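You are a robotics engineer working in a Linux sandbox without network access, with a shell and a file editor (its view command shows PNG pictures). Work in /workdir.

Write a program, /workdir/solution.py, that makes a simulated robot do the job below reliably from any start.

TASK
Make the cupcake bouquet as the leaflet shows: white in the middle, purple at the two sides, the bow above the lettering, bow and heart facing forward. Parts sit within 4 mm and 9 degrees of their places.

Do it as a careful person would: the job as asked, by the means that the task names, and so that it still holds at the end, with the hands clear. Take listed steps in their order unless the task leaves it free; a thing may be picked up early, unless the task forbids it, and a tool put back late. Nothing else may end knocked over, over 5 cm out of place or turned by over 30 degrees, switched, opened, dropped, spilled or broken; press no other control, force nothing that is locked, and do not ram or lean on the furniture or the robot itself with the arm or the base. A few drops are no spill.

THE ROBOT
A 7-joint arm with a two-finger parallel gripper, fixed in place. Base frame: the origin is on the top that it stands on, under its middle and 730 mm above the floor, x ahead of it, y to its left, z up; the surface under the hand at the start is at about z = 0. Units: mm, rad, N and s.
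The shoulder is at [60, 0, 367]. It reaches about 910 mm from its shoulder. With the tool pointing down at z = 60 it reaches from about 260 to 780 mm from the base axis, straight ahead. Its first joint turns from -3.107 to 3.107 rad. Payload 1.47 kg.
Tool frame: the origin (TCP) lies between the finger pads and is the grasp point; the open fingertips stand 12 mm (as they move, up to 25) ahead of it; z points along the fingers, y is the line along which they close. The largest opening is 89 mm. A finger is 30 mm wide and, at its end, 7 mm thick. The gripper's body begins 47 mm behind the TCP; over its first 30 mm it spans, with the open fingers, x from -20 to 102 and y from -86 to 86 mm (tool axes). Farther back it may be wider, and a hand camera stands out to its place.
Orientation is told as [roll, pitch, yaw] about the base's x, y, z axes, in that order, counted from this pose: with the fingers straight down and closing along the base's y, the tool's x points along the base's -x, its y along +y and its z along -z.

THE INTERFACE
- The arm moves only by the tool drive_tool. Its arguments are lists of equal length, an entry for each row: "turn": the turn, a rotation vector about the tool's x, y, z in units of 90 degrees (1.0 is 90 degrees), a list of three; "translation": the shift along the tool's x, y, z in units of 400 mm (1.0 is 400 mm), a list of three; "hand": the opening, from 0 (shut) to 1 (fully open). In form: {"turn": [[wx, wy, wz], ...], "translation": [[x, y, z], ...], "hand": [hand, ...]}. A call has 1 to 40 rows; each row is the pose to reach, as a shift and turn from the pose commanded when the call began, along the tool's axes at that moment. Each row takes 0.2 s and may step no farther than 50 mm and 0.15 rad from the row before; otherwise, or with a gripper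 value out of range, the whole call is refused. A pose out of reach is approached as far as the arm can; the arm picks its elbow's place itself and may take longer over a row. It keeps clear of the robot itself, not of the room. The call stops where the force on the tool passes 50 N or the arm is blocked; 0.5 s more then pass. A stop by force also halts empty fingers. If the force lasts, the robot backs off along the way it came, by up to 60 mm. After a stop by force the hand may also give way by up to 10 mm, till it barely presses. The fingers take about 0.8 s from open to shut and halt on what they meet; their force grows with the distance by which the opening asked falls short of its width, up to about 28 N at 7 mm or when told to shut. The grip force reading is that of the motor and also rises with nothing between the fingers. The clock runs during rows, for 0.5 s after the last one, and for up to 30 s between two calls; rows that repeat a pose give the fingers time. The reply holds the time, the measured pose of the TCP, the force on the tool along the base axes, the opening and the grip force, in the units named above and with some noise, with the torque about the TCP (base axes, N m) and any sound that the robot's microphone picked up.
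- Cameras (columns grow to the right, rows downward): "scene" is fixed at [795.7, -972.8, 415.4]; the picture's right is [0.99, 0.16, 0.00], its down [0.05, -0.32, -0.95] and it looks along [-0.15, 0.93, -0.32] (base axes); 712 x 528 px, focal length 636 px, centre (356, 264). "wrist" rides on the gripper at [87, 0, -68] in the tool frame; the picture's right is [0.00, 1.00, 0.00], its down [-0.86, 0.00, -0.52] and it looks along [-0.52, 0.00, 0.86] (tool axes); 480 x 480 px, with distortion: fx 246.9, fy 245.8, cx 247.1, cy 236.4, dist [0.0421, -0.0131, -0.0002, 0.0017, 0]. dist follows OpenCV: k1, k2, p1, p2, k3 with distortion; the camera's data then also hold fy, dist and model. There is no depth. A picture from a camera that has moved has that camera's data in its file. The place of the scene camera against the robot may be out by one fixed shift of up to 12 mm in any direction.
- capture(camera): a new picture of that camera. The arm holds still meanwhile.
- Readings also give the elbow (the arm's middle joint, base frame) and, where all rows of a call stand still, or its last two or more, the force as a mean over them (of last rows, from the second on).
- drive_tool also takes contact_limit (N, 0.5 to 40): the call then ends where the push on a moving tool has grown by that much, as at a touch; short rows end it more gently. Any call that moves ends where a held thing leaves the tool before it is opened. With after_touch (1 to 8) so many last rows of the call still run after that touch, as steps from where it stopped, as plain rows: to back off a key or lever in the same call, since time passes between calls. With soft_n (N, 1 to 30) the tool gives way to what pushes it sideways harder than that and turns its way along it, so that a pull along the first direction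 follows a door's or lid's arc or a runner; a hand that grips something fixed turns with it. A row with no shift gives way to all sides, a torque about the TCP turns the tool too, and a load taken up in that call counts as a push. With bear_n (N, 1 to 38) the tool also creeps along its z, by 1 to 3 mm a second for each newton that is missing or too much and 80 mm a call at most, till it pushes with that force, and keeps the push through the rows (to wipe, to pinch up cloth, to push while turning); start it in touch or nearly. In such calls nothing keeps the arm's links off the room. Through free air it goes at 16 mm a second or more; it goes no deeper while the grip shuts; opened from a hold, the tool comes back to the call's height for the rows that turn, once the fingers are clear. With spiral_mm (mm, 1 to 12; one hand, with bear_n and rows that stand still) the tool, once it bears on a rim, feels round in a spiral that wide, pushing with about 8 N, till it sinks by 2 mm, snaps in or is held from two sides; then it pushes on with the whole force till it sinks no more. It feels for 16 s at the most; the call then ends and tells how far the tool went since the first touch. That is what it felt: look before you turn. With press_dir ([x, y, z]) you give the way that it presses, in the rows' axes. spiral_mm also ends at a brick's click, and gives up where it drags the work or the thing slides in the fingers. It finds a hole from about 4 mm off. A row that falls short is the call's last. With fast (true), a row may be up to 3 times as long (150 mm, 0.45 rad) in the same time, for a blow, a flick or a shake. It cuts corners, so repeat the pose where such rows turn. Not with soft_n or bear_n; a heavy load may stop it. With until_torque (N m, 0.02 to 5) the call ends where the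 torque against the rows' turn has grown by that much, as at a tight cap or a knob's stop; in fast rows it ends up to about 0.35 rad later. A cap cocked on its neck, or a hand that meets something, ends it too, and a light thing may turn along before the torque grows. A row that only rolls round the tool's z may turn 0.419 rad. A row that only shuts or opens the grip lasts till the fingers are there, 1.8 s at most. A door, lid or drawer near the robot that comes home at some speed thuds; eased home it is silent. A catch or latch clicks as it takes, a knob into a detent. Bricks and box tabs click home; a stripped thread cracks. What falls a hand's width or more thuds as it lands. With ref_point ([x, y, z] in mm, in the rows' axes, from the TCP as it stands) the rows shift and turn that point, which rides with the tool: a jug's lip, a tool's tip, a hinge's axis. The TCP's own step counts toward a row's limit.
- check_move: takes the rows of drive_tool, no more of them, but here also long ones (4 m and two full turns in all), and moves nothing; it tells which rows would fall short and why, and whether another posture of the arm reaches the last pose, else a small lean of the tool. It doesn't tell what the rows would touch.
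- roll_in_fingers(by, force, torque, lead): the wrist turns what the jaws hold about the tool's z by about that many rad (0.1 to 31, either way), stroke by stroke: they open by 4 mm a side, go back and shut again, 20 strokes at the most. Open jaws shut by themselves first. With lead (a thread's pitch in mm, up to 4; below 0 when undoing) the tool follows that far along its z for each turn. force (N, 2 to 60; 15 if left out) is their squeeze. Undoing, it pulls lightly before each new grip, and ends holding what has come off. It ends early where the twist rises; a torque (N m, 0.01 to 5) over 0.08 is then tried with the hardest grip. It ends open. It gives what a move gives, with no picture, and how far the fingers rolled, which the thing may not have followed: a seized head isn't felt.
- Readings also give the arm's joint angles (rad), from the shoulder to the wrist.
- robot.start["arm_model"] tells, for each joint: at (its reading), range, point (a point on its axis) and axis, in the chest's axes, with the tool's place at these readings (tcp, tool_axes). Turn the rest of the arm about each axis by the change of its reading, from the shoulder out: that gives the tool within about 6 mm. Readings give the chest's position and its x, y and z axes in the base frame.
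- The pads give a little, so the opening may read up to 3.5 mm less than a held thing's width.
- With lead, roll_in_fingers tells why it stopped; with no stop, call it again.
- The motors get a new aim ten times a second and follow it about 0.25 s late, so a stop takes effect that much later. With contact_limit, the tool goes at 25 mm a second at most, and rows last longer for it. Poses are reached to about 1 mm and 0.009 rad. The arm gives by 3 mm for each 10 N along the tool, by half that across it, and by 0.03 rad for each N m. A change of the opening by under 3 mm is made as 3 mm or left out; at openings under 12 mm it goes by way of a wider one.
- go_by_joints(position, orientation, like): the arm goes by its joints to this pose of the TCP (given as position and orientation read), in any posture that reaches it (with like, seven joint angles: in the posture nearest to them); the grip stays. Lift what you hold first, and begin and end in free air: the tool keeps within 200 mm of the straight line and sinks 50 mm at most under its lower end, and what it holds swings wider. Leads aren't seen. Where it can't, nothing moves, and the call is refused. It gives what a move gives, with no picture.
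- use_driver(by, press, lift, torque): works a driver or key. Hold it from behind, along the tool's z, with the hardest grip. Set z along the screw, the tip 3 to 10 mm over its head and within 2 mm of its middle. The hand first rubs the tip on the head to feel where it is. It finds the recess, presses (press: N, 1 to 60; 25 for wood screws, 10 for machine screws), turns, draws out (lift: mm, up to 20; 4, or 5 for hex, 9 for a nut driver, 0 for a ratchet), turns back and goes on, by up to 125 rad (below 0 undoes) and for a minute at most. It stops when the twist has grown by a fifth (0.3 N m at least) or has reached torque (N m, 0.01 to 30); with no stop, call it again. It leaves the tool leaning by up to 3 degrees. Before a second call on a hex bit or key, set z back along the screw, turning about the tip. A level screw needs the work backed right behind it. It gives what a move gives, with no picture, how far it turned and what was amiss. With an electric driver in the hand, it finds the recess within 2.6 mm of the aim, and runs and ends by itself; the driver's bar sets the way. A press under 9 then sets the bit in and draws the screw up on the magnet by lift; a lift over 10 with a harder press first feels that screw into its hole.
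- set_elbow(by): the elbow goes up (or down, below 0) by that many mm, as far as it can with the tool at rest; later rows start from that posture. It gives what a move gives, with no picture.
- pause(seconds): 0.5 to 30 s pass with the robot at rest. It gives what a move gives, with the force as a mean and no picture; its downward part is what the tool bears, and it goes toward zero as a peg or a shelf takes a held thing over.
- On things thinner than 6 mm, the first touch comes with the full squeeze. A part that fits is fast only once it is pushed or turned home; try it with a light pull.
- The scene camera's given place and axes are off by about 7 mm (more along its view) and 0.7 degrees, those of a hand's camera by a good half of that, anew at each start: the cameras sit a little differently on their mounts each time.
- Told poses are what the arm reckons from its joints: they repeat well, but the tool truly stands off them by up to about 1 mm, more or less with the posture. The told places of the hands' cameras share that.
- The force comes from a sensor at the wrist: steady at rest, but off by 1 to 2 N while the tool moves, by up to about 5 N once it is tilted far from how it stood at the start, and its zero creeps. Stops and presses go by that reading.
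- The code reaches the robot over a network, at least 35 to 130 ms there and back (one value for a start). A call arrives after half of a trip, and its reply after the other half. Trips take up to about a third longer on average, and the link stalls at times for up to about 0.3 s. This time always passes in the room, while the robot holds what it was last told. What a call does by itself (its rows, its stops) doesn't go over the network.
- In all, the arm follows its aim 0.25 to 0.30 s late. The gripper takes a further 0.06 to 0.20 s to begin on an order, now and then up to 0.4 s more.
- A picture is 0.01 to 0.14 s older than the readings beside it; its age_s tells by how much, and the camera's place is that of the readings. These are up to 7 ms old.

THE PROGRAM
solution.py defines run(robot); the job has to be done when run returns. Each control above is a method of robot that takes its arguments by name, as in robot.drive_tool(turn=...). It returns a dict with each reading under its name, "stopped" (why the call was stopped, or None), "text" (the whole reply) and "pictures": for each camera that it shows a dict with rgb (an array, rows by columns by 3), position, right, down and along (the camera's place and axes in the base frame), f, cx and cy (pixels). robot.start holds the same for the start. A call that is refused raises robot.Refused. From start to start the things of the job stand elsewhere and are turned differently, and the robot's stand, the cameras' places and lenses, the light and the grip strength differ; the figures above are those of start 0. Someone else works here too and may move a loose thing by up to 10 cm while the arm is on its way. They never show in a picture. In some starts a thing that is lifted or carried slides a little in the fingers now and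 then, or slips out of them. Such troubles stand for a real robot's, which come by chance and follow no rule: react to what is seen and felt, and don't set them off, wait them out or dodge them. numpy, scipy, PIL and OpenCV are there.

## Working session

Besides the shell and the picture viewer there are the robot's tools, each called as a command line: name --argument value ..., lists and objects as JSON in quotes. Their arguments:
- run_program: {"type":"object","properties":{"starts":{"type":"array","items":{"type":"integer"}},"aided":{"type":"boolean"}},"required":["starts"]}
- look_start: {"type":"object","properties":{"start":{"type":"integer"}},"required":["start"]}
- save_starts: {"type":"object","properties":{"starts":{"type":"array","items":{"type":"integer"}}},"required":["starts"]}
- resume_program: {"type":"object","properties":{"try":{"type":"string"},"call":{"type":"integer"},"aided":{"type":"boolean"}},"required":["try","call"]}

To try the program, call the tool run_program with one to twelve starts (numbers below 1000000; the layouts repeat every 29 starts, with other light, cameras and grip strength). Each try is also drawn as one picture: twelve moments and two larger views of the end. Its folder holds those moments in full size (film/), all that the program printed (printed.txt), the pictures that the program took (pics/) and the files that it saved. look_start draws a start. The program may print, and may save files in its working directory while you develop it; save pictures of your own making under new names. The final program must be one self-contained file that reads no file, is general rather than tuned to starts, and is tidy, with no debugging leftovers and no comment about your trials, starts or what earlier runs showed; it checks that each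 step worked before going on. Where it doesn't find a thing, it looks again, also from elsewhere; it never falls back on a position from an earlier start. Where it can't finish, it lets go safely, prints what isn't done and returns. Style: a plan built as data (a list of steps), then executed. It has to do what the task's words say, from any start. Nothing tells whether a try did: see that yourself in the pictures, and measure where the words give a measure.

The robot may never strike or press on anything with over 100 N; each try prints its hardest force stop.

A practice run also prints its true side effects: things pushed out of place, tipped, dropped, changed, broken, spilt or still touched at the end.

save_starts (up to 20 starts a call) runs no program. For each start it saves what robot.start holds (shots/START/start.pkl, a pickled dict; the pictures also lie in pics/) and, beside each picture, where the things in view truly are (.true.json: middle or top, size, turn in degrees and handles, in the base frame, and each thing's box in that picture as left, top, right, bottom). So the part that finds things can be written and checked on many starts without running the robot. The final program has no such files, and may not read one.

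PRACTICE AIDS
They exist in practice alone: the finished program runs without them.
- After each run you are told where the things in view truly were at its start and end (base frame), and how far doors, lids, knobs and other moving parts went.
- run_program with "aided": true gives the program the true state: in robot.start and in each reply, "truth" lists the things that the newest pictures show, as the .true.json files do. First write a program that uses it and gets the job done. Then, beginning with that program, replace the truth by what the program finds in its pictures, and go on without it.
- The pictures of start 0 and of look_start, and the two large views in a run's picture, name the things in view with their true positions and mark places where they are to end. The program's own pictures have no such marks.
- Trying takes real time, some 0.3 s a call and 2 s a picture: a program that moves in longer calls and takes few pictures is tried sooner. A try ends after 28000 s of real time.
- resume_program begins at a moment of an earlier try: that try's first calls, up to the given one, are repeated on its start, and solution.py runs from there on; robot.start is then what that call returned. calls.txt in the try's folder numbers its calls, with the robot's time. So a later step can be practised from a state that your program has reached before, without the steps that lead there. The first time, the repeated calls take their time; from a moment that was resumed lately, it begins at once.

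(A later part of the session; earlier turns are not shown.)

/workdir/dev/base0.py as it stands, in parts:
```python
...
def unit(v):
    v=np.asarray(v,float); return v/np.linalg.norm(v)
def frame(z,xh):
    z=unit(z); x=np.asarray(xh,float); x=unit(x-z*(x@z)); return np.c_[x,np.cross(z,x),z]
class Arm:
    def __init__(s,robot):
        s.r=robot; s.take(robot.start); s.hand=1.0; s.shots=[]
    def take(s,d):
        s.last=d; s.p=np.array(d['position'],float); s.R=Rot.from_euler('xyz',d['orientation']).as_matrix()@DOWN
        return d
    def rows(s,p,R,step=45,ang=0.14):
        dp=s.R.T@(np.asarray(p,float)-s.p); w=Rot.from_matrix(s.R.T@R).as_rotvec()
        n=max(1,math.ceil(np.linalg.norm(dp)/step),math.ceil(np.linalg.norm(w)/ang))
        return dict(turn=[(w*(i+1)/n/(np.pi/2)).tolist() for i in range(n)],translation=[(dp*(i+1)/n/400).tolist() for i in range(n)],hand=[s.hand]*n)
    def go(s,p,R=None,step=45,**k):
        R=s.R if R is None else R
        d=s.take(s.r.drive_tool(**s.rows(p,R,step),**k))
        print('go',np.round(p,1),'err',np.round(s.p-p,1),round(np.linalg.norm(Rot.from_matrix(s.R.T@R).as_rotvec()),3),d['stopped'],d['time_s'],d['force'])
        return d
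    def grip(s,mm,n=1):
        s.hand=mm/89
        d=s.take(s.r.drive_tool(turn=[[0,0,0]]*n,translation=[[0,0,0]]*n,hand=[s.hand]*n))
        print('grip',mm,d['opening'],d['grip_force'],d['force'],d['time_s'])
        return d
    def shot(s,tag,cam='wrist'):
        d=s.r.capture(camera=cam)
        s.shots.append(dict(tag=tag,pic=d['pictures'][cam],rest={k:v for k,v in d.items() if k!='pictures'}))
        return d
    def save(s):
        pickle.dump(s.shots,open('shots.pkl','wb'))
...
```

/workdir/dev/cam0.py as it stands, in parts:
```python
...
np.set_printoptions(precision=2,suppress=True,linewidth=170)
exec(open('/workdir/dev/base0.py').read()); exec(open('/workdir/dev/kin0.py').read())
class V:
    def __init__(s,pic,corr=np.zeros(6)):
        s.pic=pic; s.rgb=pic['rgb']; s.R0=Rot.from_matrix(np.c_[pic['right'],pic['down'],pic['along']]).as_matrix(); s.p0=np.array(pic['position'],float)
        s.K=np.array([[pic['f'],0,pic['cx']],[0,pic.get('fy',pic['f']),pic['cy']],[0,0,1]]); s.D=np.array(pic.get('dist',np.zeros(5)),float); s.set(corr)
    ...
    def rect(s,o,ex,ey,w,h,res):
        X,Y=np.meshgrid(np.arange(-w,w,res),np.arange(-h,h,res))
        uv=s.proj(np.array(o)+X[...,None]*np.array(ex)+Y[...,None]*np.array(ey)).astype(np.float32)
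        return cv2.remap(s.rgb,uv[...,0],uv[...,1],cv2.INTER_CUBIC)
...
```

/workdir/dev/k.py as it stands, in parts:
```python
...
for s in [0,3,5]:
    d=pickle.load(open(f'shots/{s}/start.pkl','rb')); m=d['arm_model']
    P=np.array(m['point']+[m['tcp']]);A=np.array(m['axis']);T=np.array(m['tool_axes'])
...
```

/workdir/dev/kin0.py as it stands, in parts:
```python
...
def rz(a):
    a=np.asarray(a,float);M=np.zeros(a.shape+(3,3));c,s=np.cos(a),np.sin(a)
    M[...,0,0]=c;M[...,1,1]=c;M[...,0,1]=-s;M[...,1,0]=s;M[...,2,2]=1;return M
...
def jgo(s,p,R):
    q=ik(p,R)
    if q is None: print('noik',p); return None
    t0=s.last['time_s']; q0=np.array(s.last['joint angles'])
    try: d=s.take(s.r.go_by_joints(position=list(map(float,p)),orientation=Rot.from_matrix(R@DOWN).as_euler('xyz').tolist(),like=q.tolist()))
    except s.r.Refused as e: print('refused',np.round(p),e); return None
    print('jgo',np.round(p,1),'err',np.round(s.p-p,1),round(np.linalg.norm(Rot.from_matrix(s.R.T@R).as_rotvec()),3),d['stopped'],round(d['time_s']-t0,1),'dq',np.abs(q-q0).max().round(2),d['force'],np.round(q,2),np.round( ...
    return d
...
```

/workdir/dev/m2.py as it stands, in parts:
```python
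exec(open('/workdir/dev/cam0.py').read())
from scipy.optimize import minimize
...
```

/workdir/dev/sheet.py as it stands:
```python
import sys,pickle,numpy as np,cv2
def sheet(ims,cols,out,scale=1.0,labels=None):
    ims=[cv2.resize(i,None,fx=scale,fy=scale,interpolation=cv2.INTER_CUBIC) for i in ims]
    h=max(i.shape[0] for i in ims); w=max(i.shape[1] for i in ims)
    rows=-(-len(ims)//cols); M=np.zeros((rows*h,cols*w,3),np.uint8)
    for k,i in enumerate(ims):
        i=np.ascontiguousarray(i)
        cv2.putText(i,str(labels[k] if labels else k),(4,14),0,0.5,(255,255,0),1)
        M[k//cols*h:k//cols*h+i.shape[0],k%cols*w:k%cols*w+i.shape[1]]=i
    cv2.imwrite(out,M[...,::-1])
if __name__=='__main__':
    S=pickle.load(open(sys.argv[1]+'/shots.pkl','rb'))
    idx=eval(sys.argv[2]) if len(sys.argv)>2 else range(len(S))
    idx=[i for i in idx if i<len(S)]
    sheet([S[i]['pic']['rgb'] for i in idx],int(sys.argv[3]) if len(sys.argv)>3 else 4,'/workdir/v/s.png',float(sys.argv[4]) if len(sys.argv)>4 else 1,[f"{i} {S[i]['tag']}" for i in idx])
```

```bash
cd /workdir; sed -e "s/\"joints allow[^]]*\]\"//" runs/005_start0/printed.txt | cut -c1-200 | head -72; python3 - <<'E'
import pickle,sys
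sys.path.insert(0,'/workdir/dev')
from sheet import sheet
S=pickle.load(open('/workdir/runs/005_start0/shots.pkl','rb'))
W=[(i,s) for i,s in enumerate(S) if s['tag']!='s']
sheet([s['pic']['rgb'][60:440,50:450] for i,s in W],5,'/workdir/v/s.png',1,[f"{i} {s['tag']}" for i,s in W])
E
```

```text
jgo [378. 124. 267.] err [ 0.2  0.2 -0.1] 0.003 None 2.3 dq 1.21 [0.0, 0.0, 0.2] [ 0.4  -0.36 -0.03  2.58 -0.01  0.92 -1.19] [ 0.01  0.   -0.   -0.    0.    0.    0.  ]
grip 64 64.0 0.1 [0.0, 0.1, 0.2] 3.5
go [378. 124. 117.] err [ 0.2 -0.3  0.1] 0.0 None 4.9 [-0.1, 0.3, 0.2]
go [378. 124.  67.] err [ 0.4 -0.5 -0.1] 0.002 None 6.0 [-0.1, 0.0, 0.2]
go [378. 124.  55.] err [-0.7  0.  -0.5] 0.0 None 6.8 [0.0, 0.1, 0.2]
grip 0 48.5 26.5 [0.0, -0.1, 0.5] 8.8
go [378. 124.  97.] err [0.2 0.1 0.3] 0.002 None 9.7 [0.1, -0.1, -0.5]
go [378. 124. 267.] err [ 0.8  0.3 -0.7] 0.007 None 11.4 [0.4, -0.1, -0.3]
TRUTH green stem cup [378.0, 124.0, 240.0] -45.0 0 [50.0, 50.0, 37.0] [([533.0, -34.0, 59.0], -42.0)]
jgo [536.  -32.3 257.5] err [ 0.   0.9 -0.6] 0.003 None 2.3 dq 0.58 [0.0, -0.1, -0.1] [-0.2   0.11  0.13  2.13 -0.02  0.91 -1.63] [ 0.  0. -0. -0.  0.  0.  0.]
go [536.  -32.3 187.5] err [-0.1 -0.9  0.4] 0.003 None 15.5 [0.2, 0.0, -0.3]
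go [536.  -32.3 167.5] err [0.3 0.3 0.7] 0.01 None 16.4 [0.0, 0.1, -0.1]
TRUTH green stem cup [536.0, -32.0, 142.0] -36.0 1 [50.0, 50.0, 37.0] [([533.0, -34.0, 59.0], -42.0)]
go [536.  -32.3 161.5] err [-0.3 -0.7 -0.3] 0.003 None 17.4 [0.0, -0.1, -0.1]
    43.69999999999999 [0.01, 0.01, 0.0] []
go [536.  -32.3 158.5] err [-0.4  0.5  0.1] 0.003 None 18.2 [0.1, 0.1, -0.1]
    41.099999999999994 [-0.02, 0.02, 0.0] []
go [536.  -32.3 155.5] err [-0.2  0.6  0. ] 0.006 None 19.1 [-0.4, 2.1, 0.4]
    38.0 [0.1, 0.04, 0.01] []
go [536.  -32.3 152.5] err [-0.2  0.3 -0.4] 0.006 None 19.9 [-1.0, 3.8, 0.7]
    34.599999999999994 [0.17, 0.06, 0.01] []
go [536.  -32.3 149.5] err [0.2 0.6 0.1] 0.007 None 20.7 [-2.7, 4.0, 1.7]
    32.099999999999994 [0.1, 0.11, 0.01] []
go [536.  -32.3 146.5] err [0.  0.1 1.2] 0.007 None 21.5 [-1.3, 4.0, 1.5]
    30.19999999999999 [0.1, 0.05, 0.01] []
go [536.  -32.3 143.5] err [-0.1  0.5 -0.5] 0.004 None 22.4 [-1.5, 5.8, 2.1]
    25.5 [0.17, 0.08, 0.01] []
go [536.  -32.3 141.5] err [0.  0.4 1.5] 0.004 None 23.2 [-3.2, 5.8, 5.4]
    25.5 [0.15, 0.12, 0.0] []
go [536.  -32.3 139.5] err [0.  0.3 3.5] 0.005 None 24.0 [-6.5, 5.9, 12.2]
    25.5 [0.1, 0.27, -0.01] []
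TRUTH green stem cup [536.0, -32.0, 117.0] -36.0 1 [50.0, 50.0, 37.0] [([534.0, -34.0, 59.0], -42.0)]
grip 62 61.9 0.0 [0.2, 0.0, 0.1] 25.7
go [535.7 -32.  223. ] err [ 1.2 -2.8 -6.5] 0.0 None 27.5 [0.1, 0.0, -0.1]
TRUTH green stem cup [536.0, -32.0, 117.0] -36.0 0 [50.0, 50.0, 37.0] [([534.0, -34.0, 59.0], -42.0)]
go [536.9 -34.8 276.5] err [-0.8  0.3  0.6] 0.0 None 28.7 [0.2, 0.0, -0.3]
jgo [601. 147. 257.] err [-0.1 -0.7 -0.2] 0.004 None 2.0 dq 0.42 [0.2, -0.1, 0.0] [ 0.22  0.37  0.05  1.77 -0.02  1.01 -1.29] [ 0.01  0.   -0.01 -0.    0.01  0.   -0.  ]
grip 64 65.2 0.1 [0.2, -0.1, -0.1] 32.8
go [601. 147. 107.] err [ 1.7 -0.1  0.3] 0.004 None 34.2 [0.2, 0.0, 0.2]
go [601. 147.  57.] err [0.7 0.6 0.2] 0.007 None 35.3 [0.4, -0.2, 0.2]
go [601. 147.  45.] err [-1.4  0.5  0.2] 0.009 None 36.1 [0.2, -0.2, 0.1]
grip 0 48.8 27.0 [0.1, 0.6, 2.4] 38.0
go [601. 147.  87.] err [ 0.3 -0.4 -0.4] 0.002 None 38.9 [0.0, -0.1, -0.1]
go [601. 147. 257.] err [-0.6 -0.8  0.4] 0.002 None 40.5 [-0.1, -0.3, 0.0]
TRUTH green stem cup [601.0, 146.0, 231.0] 73.0 3 [50.0, 50.0, 37.0] [([534.0, -34.0, 59.0], -42.0)]
jgo [444.5  50.1 227.8] err [-0.1  0.4  0.2] 0.005 None 2.1 dq 0.89 [-0.3, 0.0, -0.7] [ 0.26 -0.23 -0.02  2.67 -0.69  0.56 -0.72] [-0.01  0.    0.01 -0.    0.01  0.01 -0.  ]
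go [465.6  31.  163.8] err [ 0.7 -0.1  0.1] 0.006 None 43.7 [-0.5, 0.0, -0.7]
go [471.7  25.6 145.5] err [-0.5 -0.6 -0.4] 0.006 None 44.6 [-0.2, 0.2, -0.5]
TRUTH green stem cup [479.0, 17.0, 121.0] 69.0 26 [50.0, 50.0, 37.0] [([534.0, -34.0, 59.0], -42.0)]
go [473.5  23.9 140.1] err [-0.1  0.7 -0.2] 0.005 None 45.5 [-0.3, -0.1, -0.5]
    44.058057283662436 [-0.01, -0.07, 0.02] []
go [474.4  23.1 137.3] err [-0.5  1.   0.9] 0.004 None 46.4 [-2.8, 1.2, 1.0]
    42.217817921548246 [0.04, 0.02, 0.0] []
go [475.3  22.3 134.6] err [-0.3  0.4 -1.5] 0.008 None 47.2 [-3.1, 2.9, -0.9]
    36.84522152152022 [0.08, 0.08, 0.0] []
go [476.2  21.5 131.8] err [-0.7  0.5 -0.3] 0.003 None 48.0 [-4.1, 3.3, -1.2]
    35.04190471784838 [0.11, 0.11, 0.01] []
go [477.1  20.7 129.1] err [-0.5 -0.1 -0. ] 0.004 None 48.8 [-5.1, 3.5, -1.3]
    32.13588105345537 [0.13, 0.12, 0.02] []
go [478.   19.9 126.4] err [-0.5 -0.2 -0.2] 0.005 None 49.8 [-5.0, 2.9, -1.4]
    28.96961747487269 [0.07, 0.14, -0.01] []
go [478.9  19.1 123.6] err [-0.7 -0.2  0.4] 0.006 None 50.6 [-7.4, 3.7, 0.8]
    26.530504556627545 [0.07, 0.21, -0.03] []
go [479.5  18.5 121.8] err [-0.8  0.3  1.7] 0.007 None 51.4 [-11.0, 3.6, 6.5]
    25.895383718328365 [0.02, 0.26, -0.07] []
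go [480.1  18.  120. ] err [-0.4  0.6  2.9] 0.006 None 52.2 [-15.2, 4.6, 15.1]
    24.99056022478705 [-0.02, 0.31, -0.1] []
TRUTH green stem cup [487.0, 12.0, 99.0] 68.0 22 [50.0, 50.0, 37.0] [([534.0, -34.0, 59.0], -42.0)]
grip 62 62.3 0.1 [-0.2, -0.2, -0.6] 53.9
go [455.6  40.3 196. ] err [ 2.9 -1.7 -3.7] 0.012 None 55.0 [-0.3, 0.0, -0.3]
TRUTH green stem cup [487.0, 12.0, 99.0] 69.0 22 [50.0, 50.0, 37.0] [([534.0, -34.0, 59.0], -42.0)]
go [458.5  38.6 252.3] err [-0.2 -0.5 -0.7] 0.0 None 56.3 [-0.2, 0.1, -0.9]
```

View /workdir/v/s.png

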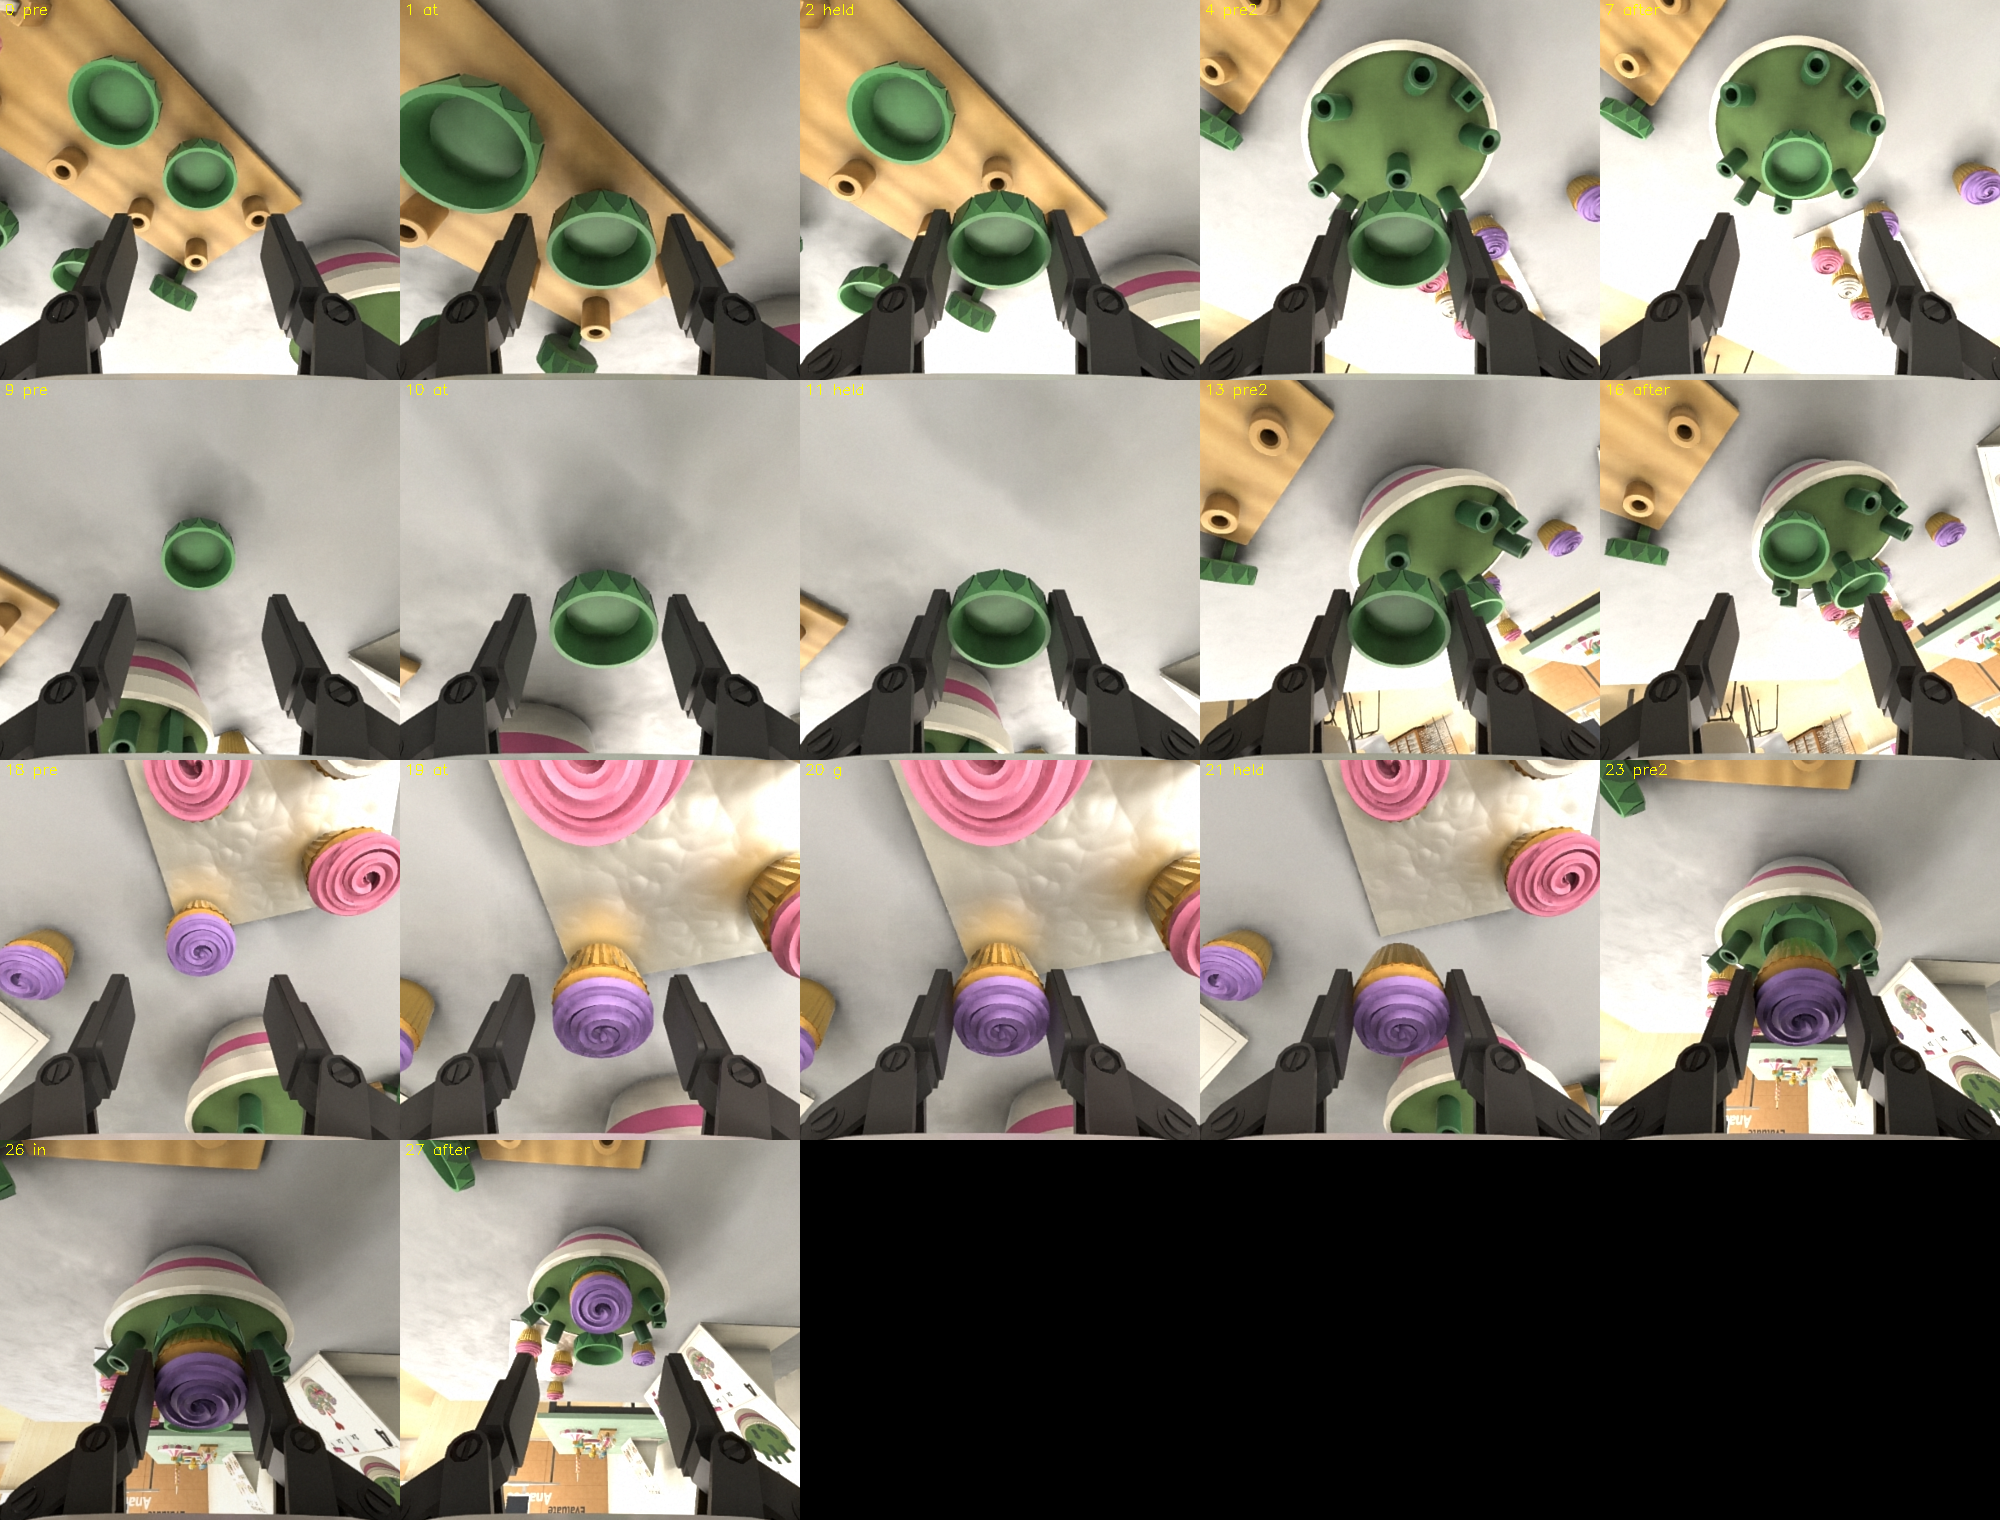

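```bash
cd /workdir; python3 - <<'E'
s=open('dev/base0.py').read()
s=s.replace("s.r=robot; s.take(robot.start);","s.r=robot; s.take(robot.start); s.cp,s.cR=s.p,s.R;")
s=s.replace("dp=s.R.T@(np.asarray(p,float)-s.p); w=Rot.from_matrix(s.R.T@R).as_rotvec()","dp=s.cR.T@(np.asarray(p,float)-s.cp); w=Rot.from_matrix(s.cR.T@R).as_rotvec()")
s=s.replace("R=s.R if R is None else R","R=s.cR if R is None else R")
s=s.replace("        print('go',","        s.cp,s.cR=(s.p,s.R) if d['stopped'] or np.linalg.norm(s.p-p)>8 else (np.array(p,float),R)\n        print('go',")
open('dev/base0.py','w').write(s)
s=open('dev/kin0.py').read()
s=s.replace("    print('jgo',","    s.cp,s.cR=np.array(p,float),R\n    print('jgo',")
s=s.replace(",np.round(q,2),np.round(d['joint angles']-q,2))",")")
open('dev/kin0.py','w').write(s)
E
cat > dev/e4.py <<'E'
def tr(a,name,near,cam='scene'):
    d=a.shot('s' if cam=='scene' else 'w',cam)
    t=min([t for t in d['truth'] if name in t['name']] or d['truth'],key=lambda t:np.linalg.norm(np.array(t['centre'])-near))
    print('TRUTH',t['name'],t['centre'],t['yaw'],t['tilt'],t['size'],[ (t['centre'],t['yaw']) for t in d['truth'] if 'pot' in t['name']])
def run(robot):
    a=Arm(robot)
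    Rp=rz(np.radians(-42)); c=np.array([533,-34,0.])+Rp@[1.1,3.25,0]
    Z=np.array([0,0,1.])
    for ck,lim,h in [([650,-174,4.],3,42),([616,-304,4],5.5,42),([680,-266,4],9,38)]:
        ck=np.array(ck,float); R=frame(-Z,[-.3,-1,0])
        a.jgo(ck+Z*250,R); a.grip(62); a.go(ck+Z*80,R); a.go(ck+Z*h,R)
        for o in np.arange(47,25,-1):
            a.grip(52); d=a.grip(o); 
            if d['grip_force']>lim: break
        print('pause',robot.pause(seconds=2)['grip_force'])
        a.go(ck+Z*100,R); a.shot('held'); print(a.last['opening'],a.last['grip_force']); tr(a,'cupcake',a.p)
        a.go(ck+Z*(h+10),R);a.go(ck+Z*h,R); a.grip(62); a.go(ck+Z*100); a.shot('after'); a.go(ck+Z*250)
    al=np.radians(35); rad=Rp@[0,-1,0]; ax=rad*np.sin(al)+Z*np.cos(al)
    u=rz(np.radians(-45))@[1,0,0]
    for name,top,L,m,ax in [('heart',np.array([279,223,144.])-75*u,136,c+Rp@[0,66.5,96.8],Z),('bow',np.array([279,223,101.]),93,c+Rp@[0,-79.7,91.2]+ax*2,ax)]:
        R=frame(-Z,u)
        a.jgo(top+Z*180,R); a.grip(40); a.go(top+Z*70,R); tr(a,name,top,'wrist'); a.go(top+Z*30,R); a.go(top-Z*3,R); a.shot('at'); a.grip(0)
        a.go(top+Z*40,R,step=10); tr(a,name,top,'wrist'); a.go(top+Z*200,R)
        R=frame(-ax,Rp@[-1,0,0])
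        a.jgo(m+ax*(L+80),R); a.go(m+ax*(L+25),R); tr(a,name,top,'wrist'); a.go(m+ax*(L+5),R); tr(a,name,top,'wrist')
        for h in range(-3,-36,-3):
            d=a.go(m+ax*(L+h),R,contact_limit=8); print('   ',(a.p-m)@ax-L+3,d['moment'])
            if d['stopped'] or np.array(d['force'])@ax>8: break
        tr(a,name,top,'wrist');a.grip(40); a.go(a.p+ax*80); tr(a,name,top,'wrist'); a.go(np.r_[a.p[:2],330])
    a.save()
E
cat dev/base0.py dev/kin0.py dev/e4.py > solution.py
```

```text
(no output)
```

run_program --starts '[0]' --aided true

```text
start 0: the program ran to its end; ended at 156 s after 137 calls; force stops 0; side effects: none; picture: runs/006_start0/film.png
truly, at the start (base frame, mm): bouquet pot middle [533.0, -34.0, 59.0], turned -42.0 degrees; green stem cup middle [156.0, 225.0, 27.0], turned -65.0 degrees; green stem cup middle [195.0, 69.0, 19.0], turned 160.0 degrees; green stem cup middle [329.0, 173.0, 29.0], turned -45.0 degrees; green stem cup middle [264.0, 7.0, 19.0], turned 113.0 degrees; green stem cup middle [355.0, -27.0, 15.0], turned 151.0 degrees; green stem cup middle [601.0, 147.0, 19.0], turned 73.0 degrees; green stem cup middle [378.0, 124.0, 29.0], turned -45.0 degrees; white rose cupcake middle [616.0, -304.0, 28.0], turned -149.0 degrees; purple rose cupcake middle [760.0, -113.0, 24.0], turned 64.0 degrees; pink rose cupcake middle [580.0, -243.0, 28.0], turned -55.0 degrees; pink rose cupcake middle [792.0, -420.0, 26.0], turned -169.0 degrees; purple rose cupcake middle [650.0, -174.0, 28.0], turned 1.0 degrees; pink rose cupcake middle [652.0, -364.0, 28.0], turned 86.0 degrees; pink rose cupcake middle [680.0, -266.0, 28.0], turned 133.0 degrees; pink bow pick middle [279.0, 223.0, 55.0], turned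 -45.0 degrees
truly, at the end (base frame, mm): bouquet pot middle [533.0, -34.0, 59.0], turned -42.0 degrees; green stem cup middle [156.0, 225.0, 27.0], turned -65.0 degrees; green stem cup middle [195.0, 69.0, 19.0], turned 160.0 degrees; green stem cup middle [329.0, 173.0, 29.0], turned -45.0 degrees; green stem cup middle [264.0, 7.0, 19.0], turned 113.0 degrees; green stem cup middle [355.0, -27.0, 15.0], turned 151.0 degrees; green stem cup middle [601.0, 147.0, 19.0], turned 73.0 degrees; green stem cup middle [378.0, 124.0, 29.0], turned -45.0 degrees; white rose cupcake middle [616.0, -303.0, 28.0], turned -150.0 degrees; purple rose cupcake middle [760.0, -113.0, 24.0], turned 64.0 degrees; pink rose cupcake middle [581.0, -243.0, 28.0], turned -55.0 degrees; pink rose cupcake middle [792.0, -420.0, 26.0], turned -169.0 degrees; purple rose cupcake middle [650.0, -174.0, 28.0], turned 1.0 degrees; pink rose cupcake middle [652.0, -364.0, 28.0], turned 86.0 degrees; pink rose cupcake middle [680.0, -266.0, 28.0], turned 133.0 degrees; pink bow pick middle [471.0, -104.0, 112.0], turned 138.0 degrees
0.5  0.2 -0.4] 0.006 None 133.8 [0.0, 0.0, -0.3]
grip 0 14.1 28.4 [-0.2, -0.3, -0.1] 135.3
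go [279. 223. 141.] err [-0.5 -0.5  0.4] 0.007 None 136.9 [-0.1, -0.1, -0.3]
TRUTH pink bow pick [279.0, 222.0, 98.0] -45.0 0 [56.0, 14.0, 93.0] [([533.0, -34.0, 59.0], -42.0)]
go [279. 223. 301.] err [-0.4 -0.3  0.1] 0.005 None 138.5 [-0.2, -0.2, -0.3]
jgo [ 415.5 -166.1  234.6] err [-0.3  0.3  0. ] 0.005 None 3.1 dq 1.17 [-0.3, -0.2, -0.4]
go [ 436.6 -142.7  189.5] err [-0.2  0.7  0.4] 0.004 None 142.6 [-0.6, -0.1, -0.2]
TRUTH pink bow pick [452.0, -123.0, 155.0] 138.0 35 [56.0, 14.0, 93.0] [([533.0, -34.0, 59.0], -42.0)]
go [ 444.3 -134.2  173.1] err [ 0.5 -0.4  0.1] 0.005 None 144.2 [-0.3, 0.0, -0.3]
TRUTH pink bow pick [460.0, -116.0, 138.0] 138.0 35 [56.0, 14.0, 93.0] [([533.0, -34.0, 59.0], -42.0)]
go [ 447.4 -130.8  166.6] err [0.  0.2 0. ] 0.005 None 145.3 [-0.3, -0.1, -0.3]
    -0.05699941265808661 [0.02, -0.05, -0.02]
go [ 448.5 -129.5  164.1] err [-0.  -0.   0.1] 0.005 None 146.1 [-0.3, -0.1, -0.1]
    -2.9140170192243318 [0.01, -0.05, -0.02]
go [ 449.7 -128.2  161.6] err [ 0.  -0.1  0.1] 0.006 None 146.9 [-0.3, -0.1, -0.2]
    -5.933954621153333 [0.02, -0.06, -0.02]
go [ 450.8 -126.9  159.2] err [0.5 0.1 0.1] 0.004 None 147.7 [-0.6, -0.3, -0.4]
    -9.153371146319941 [0.02, -0.03, -0.01]
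go [ 452.  -125.6  156.7] err [ 0.1 -0.2  0.3] 0.004 None 148.5 [-0.5, -0.4, -0.4]
    -11.770709247793661 [0.0, -0.02, 0.0]
go [ 453.1 -124.4  154.3] err [-0.  -0.3  0.7] 0.005 None 149.3 [-0.3, -0.3, -0.2]
    -14.261686281779419 [0.04, -0.05, -0.01]
go [ 454.3 -123.1  151.8] err [-0.1 -0.5  0.4] 0.005 None 150.2 [-0.4, -0.2, -0.1]
    -17.446364706061246 [0.02, -0.05, -0.02]
go [ 455.4 -121.8  149.4] err [-0.1 -0.5  0.3] 0.005 None 150.9 [-0.4, -0.5, -0.3]
    -20.470547589194396 [0.06, -0.06, 0.0]
go [ 456.6 -120.5  146.9] err [-0.5 -1.2  1.7] 0.005 stopped in row 1: the force on the tool changed by as much as was asked; the commanded pose now lies on the row's line, as far along as the tool got 152.1 [-0.6, -0.7, 0.3]
    -21.934403093245294 [0.05, -0.02, 0.01]
TRUTH pink bow pick [472.0, -103.0, 113.0] 138.0 35 [56.0, 14.0, 93.0] [([533.0, -34.0, 59.0], -42.0)]
grip 40 39.5 0.1 [-0.2, -0.5, 0.0] 153.6
go [ 425.4 -155.8  214. ] err [-0.2  0.5 -0.4] 0.007 None 154.6 [-0.4, -0.1, -0.3]
TRUTH pink bow pick [471.0, -104.0, 112.0] 138.0 38 [56.0, 14.0, 93.0] [([533.0, -34.0, 59.0], -42.0)]
go [ 425.2 -155.3  330. ] err [-0.6 -0.7  0.2] 0.006 None 155.9 [0.1, -0.2, -0.1]
```

```bash
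cd /workdir; grep -v "grip 52" runs/006_start0/printed.txt | cut -c1-130 | head -96 | grep -v "^j\?go.*\[-\?0\.., -\?0\.., -\?0\..\]"; python3 - <<'E'
import pickle,sys
sys.path.insert(0,'/workdir/dev')
from sheet import sheet
S=pickle.load(open('/workdir/runs/006_start0/shots.pkl','rb'))
W=[(i,s) for i,s in enumerate(S) if s['tag']!='s'][3:]
sheet([s['pic']['rgb'][20:420,50:450] for i,s in W],5,'/workdir/v/s.png',.9,[f"{i} {s['tag']}" for i,s in W])
E
```

```text
grip 62 61.9 0.1 [0.0, 0.1, 0.2] 6.4
grip 47 47.1 0.8 [0.1, -0.1, 0.3] 12.5
grip 46 47.1 3.5 [-0.1, 0.0, 0.3] 15.4
pause 1.0
46.0 1.0
TRUTH purple rose cupcake [650.0, -174.0, 86.0] 1.0 0 [50.0, 50.0, 48.0] [([533.0, -34.0, 59.0], -42.0)]
grip 62 61.9 0.0 [0.1, 0.2, 0.0] 22.2
grip 62 61.9 0.1 [0.1, 0.0, 0.0] 28.4
grip 47 47.1 0.8 [0.0, -0.1, 0.5] 34.3
grip 46 45.6 12.7 [0.0, 0.0, 1.0] 36.3
pause 1.0
go [ 616. -304.  104.] err [  0.8  -0.3 -33.6] 0.004 stopped in row 1: the held thing left the tool; the commanded pose is now the
46.4 0.9
TRUTH white rose cupcake [616.0, -303.0, 51.0] -150.0 0 [50.0, 50.0, 48.0] [([533.0, -34.0, 59.0], -42.0)]
grip 62 62.3 0.1 [0.0, -0.2, 0.0] 43.1
grip 62 62.3 0.0 [0.0, -0.1, 0.0] 47.7
grip 47 48.5 3.5 [0.0, -0.2, -0.1] 55.0
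grip 46 46.7 1.8 [-0.1, 0.0, 0.9] 57.1
grip 45 49.2 0.0 [-0.2, -0.2, -0.1] 59.7
grip 44 45.2 3.1 [-0.3, -0.1, 1.2] 61.7
grip 43 44.5 2.8 [-0.3, 0.1, 1.7] 63.9
grip 42 43.5 4.3 [-0.5, 0.1, 2.0] 66.3
grip 41 43.1 3.4 [-0.5, 0.3, 1.9] 68.7
grip 40 42.0 4.5 [-0.1, -1.2, 2.5] 71.7
grip 39 41.2 5.3 [-0.7, 0.2, 2.3] 74.8
grip 38 40.5 7.0 [-0.9, 0.3, 2.5] 77.8
grip 37 40.9 7.1 [-0.8, 0.5, 2.5] 80.3
grip 36 40.1 8.5 [-0.7, 0.3, 2.4] 82.7
grip 35 39.1 9.1 [-0.8, 0.2, 2.6] 84.9
pause 8.2
38.0 8.0
TRUTH pink rose cupcake [680.0, -265.0, 89.0] 133.0 0 [50.0, 50.0, 48.0] [([533.0, -34.0, 59.0], -42.0)]
go [ 680. -266.   42.] err [ 0.4 -0.5  1.6] 0.004 None 90.5 [0.0, 0.2, 1.9]
grip 62 61.9 0.0 [0.0, 0.1, 0.0] 91.8
grip 40 40.1 0.1 [-0.2, 0.1, -0.1] 98.1
TRUTH red heart pick [226.0, 276.0, 76.0] -45.0 0 [50.0, 12.0, 136.0] [([533.0, -34.0, 59.0], -42.0)]
grip 0 12.0 28.1 [-0.3, 0.0, 0.0] 102.3
TRUTH red heart pick [226.0, 275.0, 119.0] -45.0 0 [50.0, 12.0, 136.0] [([533.0, -34.0, 59.0], -42.0)]
TRUTH pink bow pick [279.0, 223.0, 55.0] -45.0 0 [56.0, 14.0, 93.0] [([533.0, -34.0, 59.0], -42.0)]
TRUTH pink bow pick [279.0, 223.0, 55.0] -45.0 0 [56.0, 14.0, 93.0] [([533.0, -34.0, 59.0], -42.0)]
    0.10000000000002274 [0.02, -0.03, 0.01]
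    -3.3000000000000114 [-0.02, -0.02, 0.01]
    -6.6000000000000085 [0.02, -0.04, 0.01]
    -8.700000000000003 [0.0, -0.02, 0.01]
    -12.200000000000003 [0.0, -0.04, 0.01]
    -14.899999999999991 [0.01, -0.02, 0.01]
    -18.10000000000001 [0.03, -0.05, 0.01]
go [580.5  17.1 208.8] err [0.  0.1 0.3] 0.006 None 119.5 [-0.2, 0.0, 1.0]
    -20.700000000000003 [0.0, 0.0, 0.01]
go [580.5  17.1 205.8] err [0.4 0.2 3.3] 0.004 None 120.3 [-1.7, -0.1, 5.5]
    -20.700000000000003 [0.0, 0.16, 0.01]
go [580.5  17.1 202.8] err [1.3 0.3 6.2] 0.005 None 121.1 [-2.8, 0.0, 10.0]
    -20.799999999999997 [0.04, 0.31, 0.01]
TRUTH pink bow pick [279.0, 223.0, 55.0] -45.0 0 [56.0, 14.0, 93.0] [([534.0, -34.0, 59.0], -42.0)]
grip 40 40.1 0.1 [-0.1, -0.1, -0.2] 122.9
TRUTH pink bow pick [279.0, 223.0, 55.0] -45.0 0 [56.0, 14.0, 93.0] [([533.0, -34.0, 59.0], -42.0)]
```

View /workdir/v/s.png

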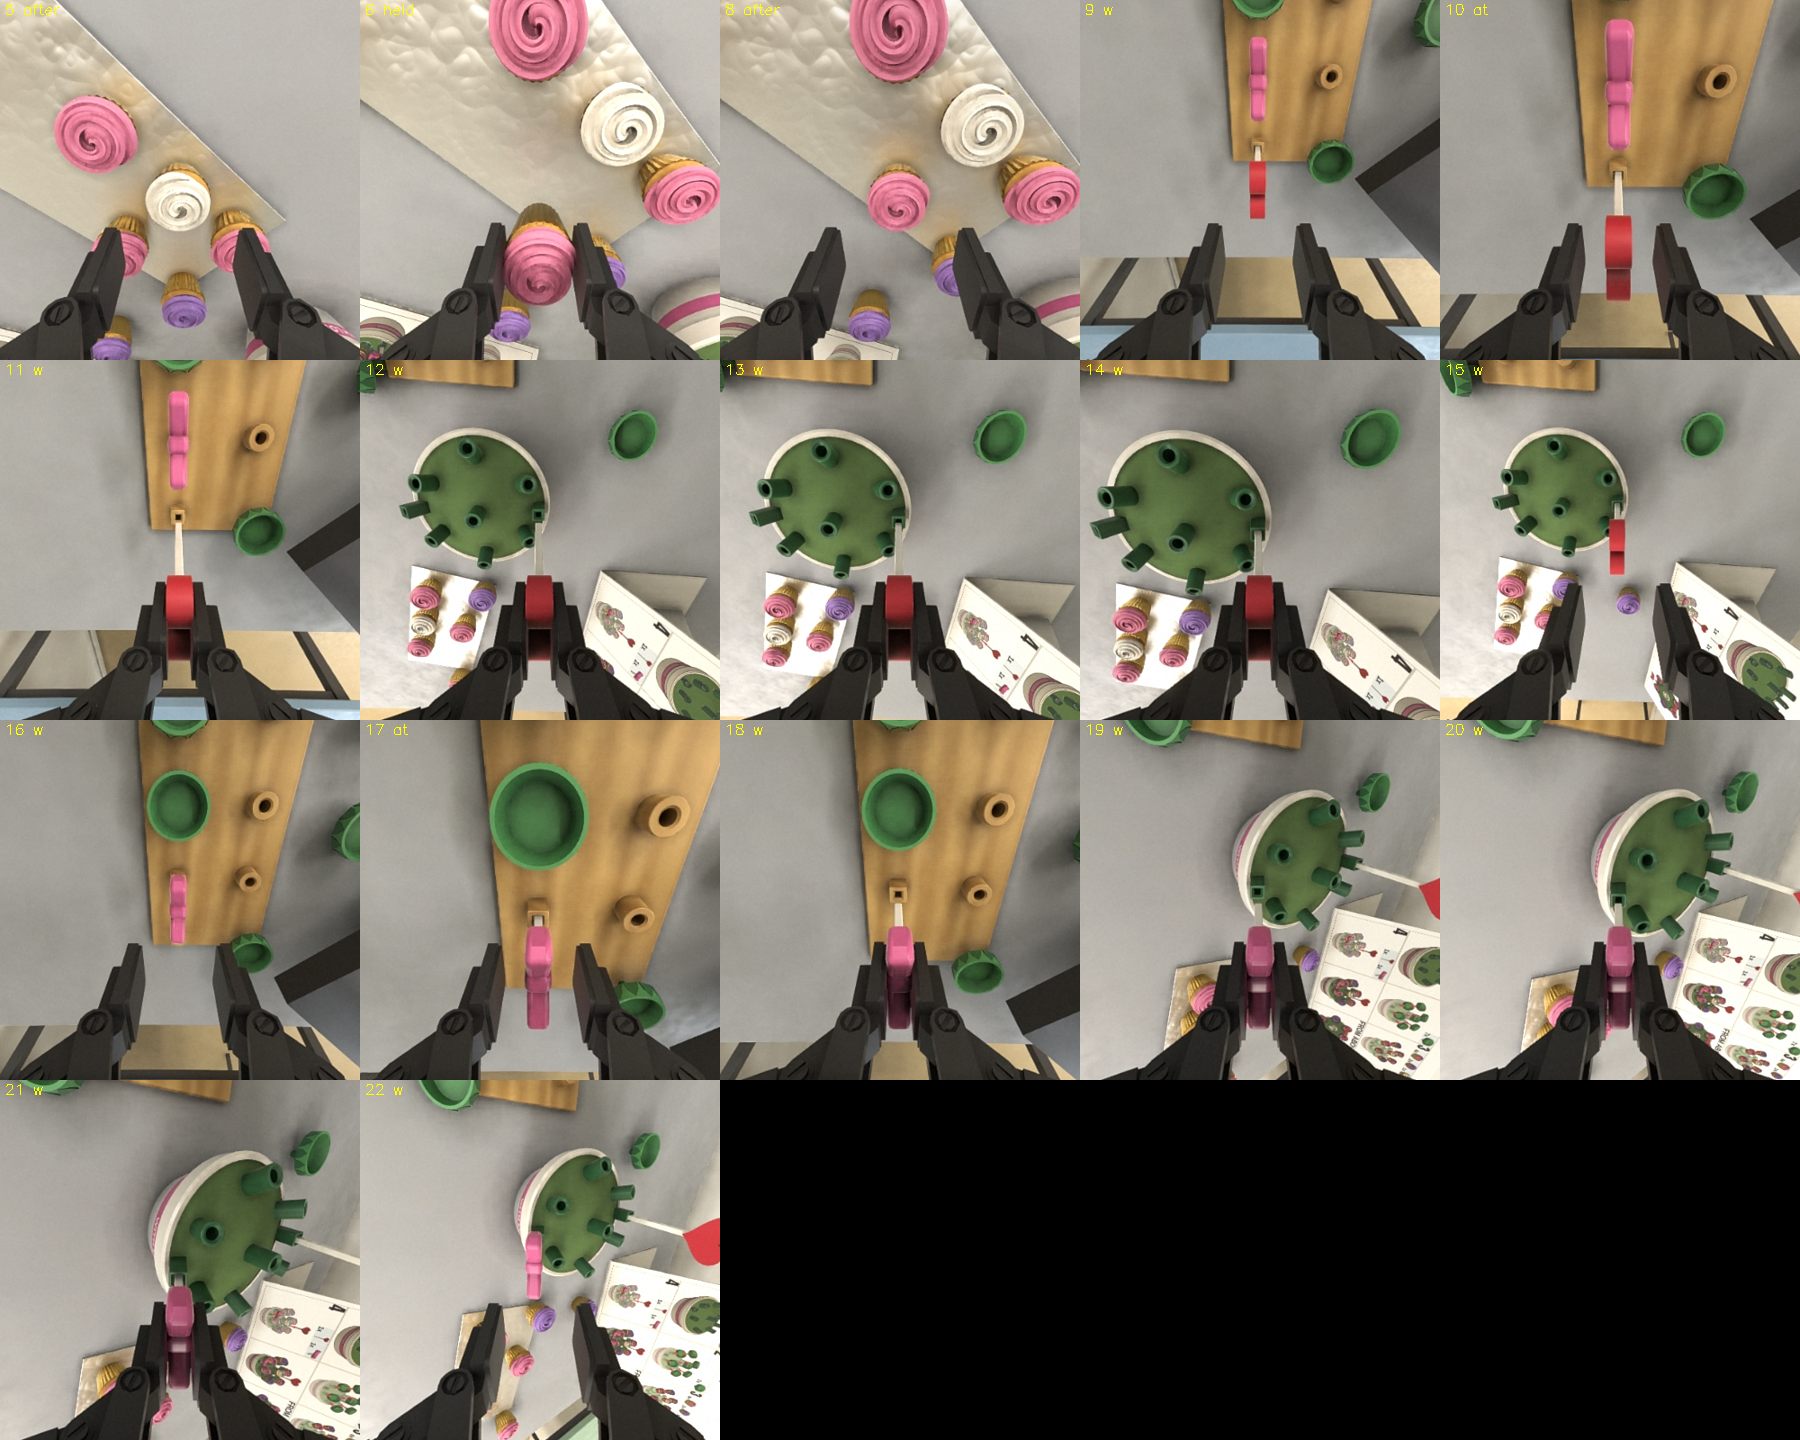

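```bash
cd /workdir; cat > dev/m3.py <<'E'
exec(open('/workdir/dev/cam0.py').read())
def grid(im,w,h,res,step,o=(0,0),sx=1,sy=1):
    im=np.ascontiguousarray(im)
    for x in np.arange(-w//step*step,w,step):
        u=int((x+w)/res)
        if 0<=u<im.shape[1]: im[::4,u]=(255,255,0); cv2.putText(im,str(int(sx*x+o[0])),(u+2,28),0,.35,(0,255,255))
    for y in np.arange(-h//step*step,h,step):
        u=int((y+h)/res)
        if 0<=u<im.shape[0]: im[u,::4]=(255,255,0); cv2.putText(im,str(int(sy*y+o[1])),(2,u-2),0,.35,(0,255,255))
    return im
if __name__=='__main__':
  ims=[]
  for s in (12,22,4,5):
    v=V(pickle.load(open(f'shots/{s}/start.pkl','rb'))['pictures']['scene'])
    ims.append(grid(np.clip(v.rect([0,0,100],[1,0,0],[0,-1,0],250,250,1)*1.6,0,255).astype(np.uint8),250,250,1,50,sy=-1))
  for s in (12,13,3,0):
    v=V(pickle.load(open(f'shots/{s}/start.pkl','rb'))['pictures']['scene'])
    ims.append(grid(v.rect([400,0,0],[1,0,0],[0,-1,0],1000,1000,4),1000,1000,4,200,(400,0),sy=-1))
  sheet(ims,4,'v/s.png')
  S=pickle.load(open('runs/004_start12/shots.pkl','rb'))
  sc=S[0]['pic'];p=np.array([570,450,300.]); dirn=unit(np.r_[(sc['position']-p)[:2],0]); side=np.cross([0,0,1],dirn)
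  ims=[grid(np.clip(V(S[i]['pic']).rect(p+[0,0,100],side,[0,0,-1],120,140,.5)*1.4,0,255).astype(np.uint8),120,140,.5,20,(0,-100)) for i in (0,4,8,12)]
  sheet(ims,4,'v/s1.png')
E
python3 dev/m3.py
```

```text
(no output)
```

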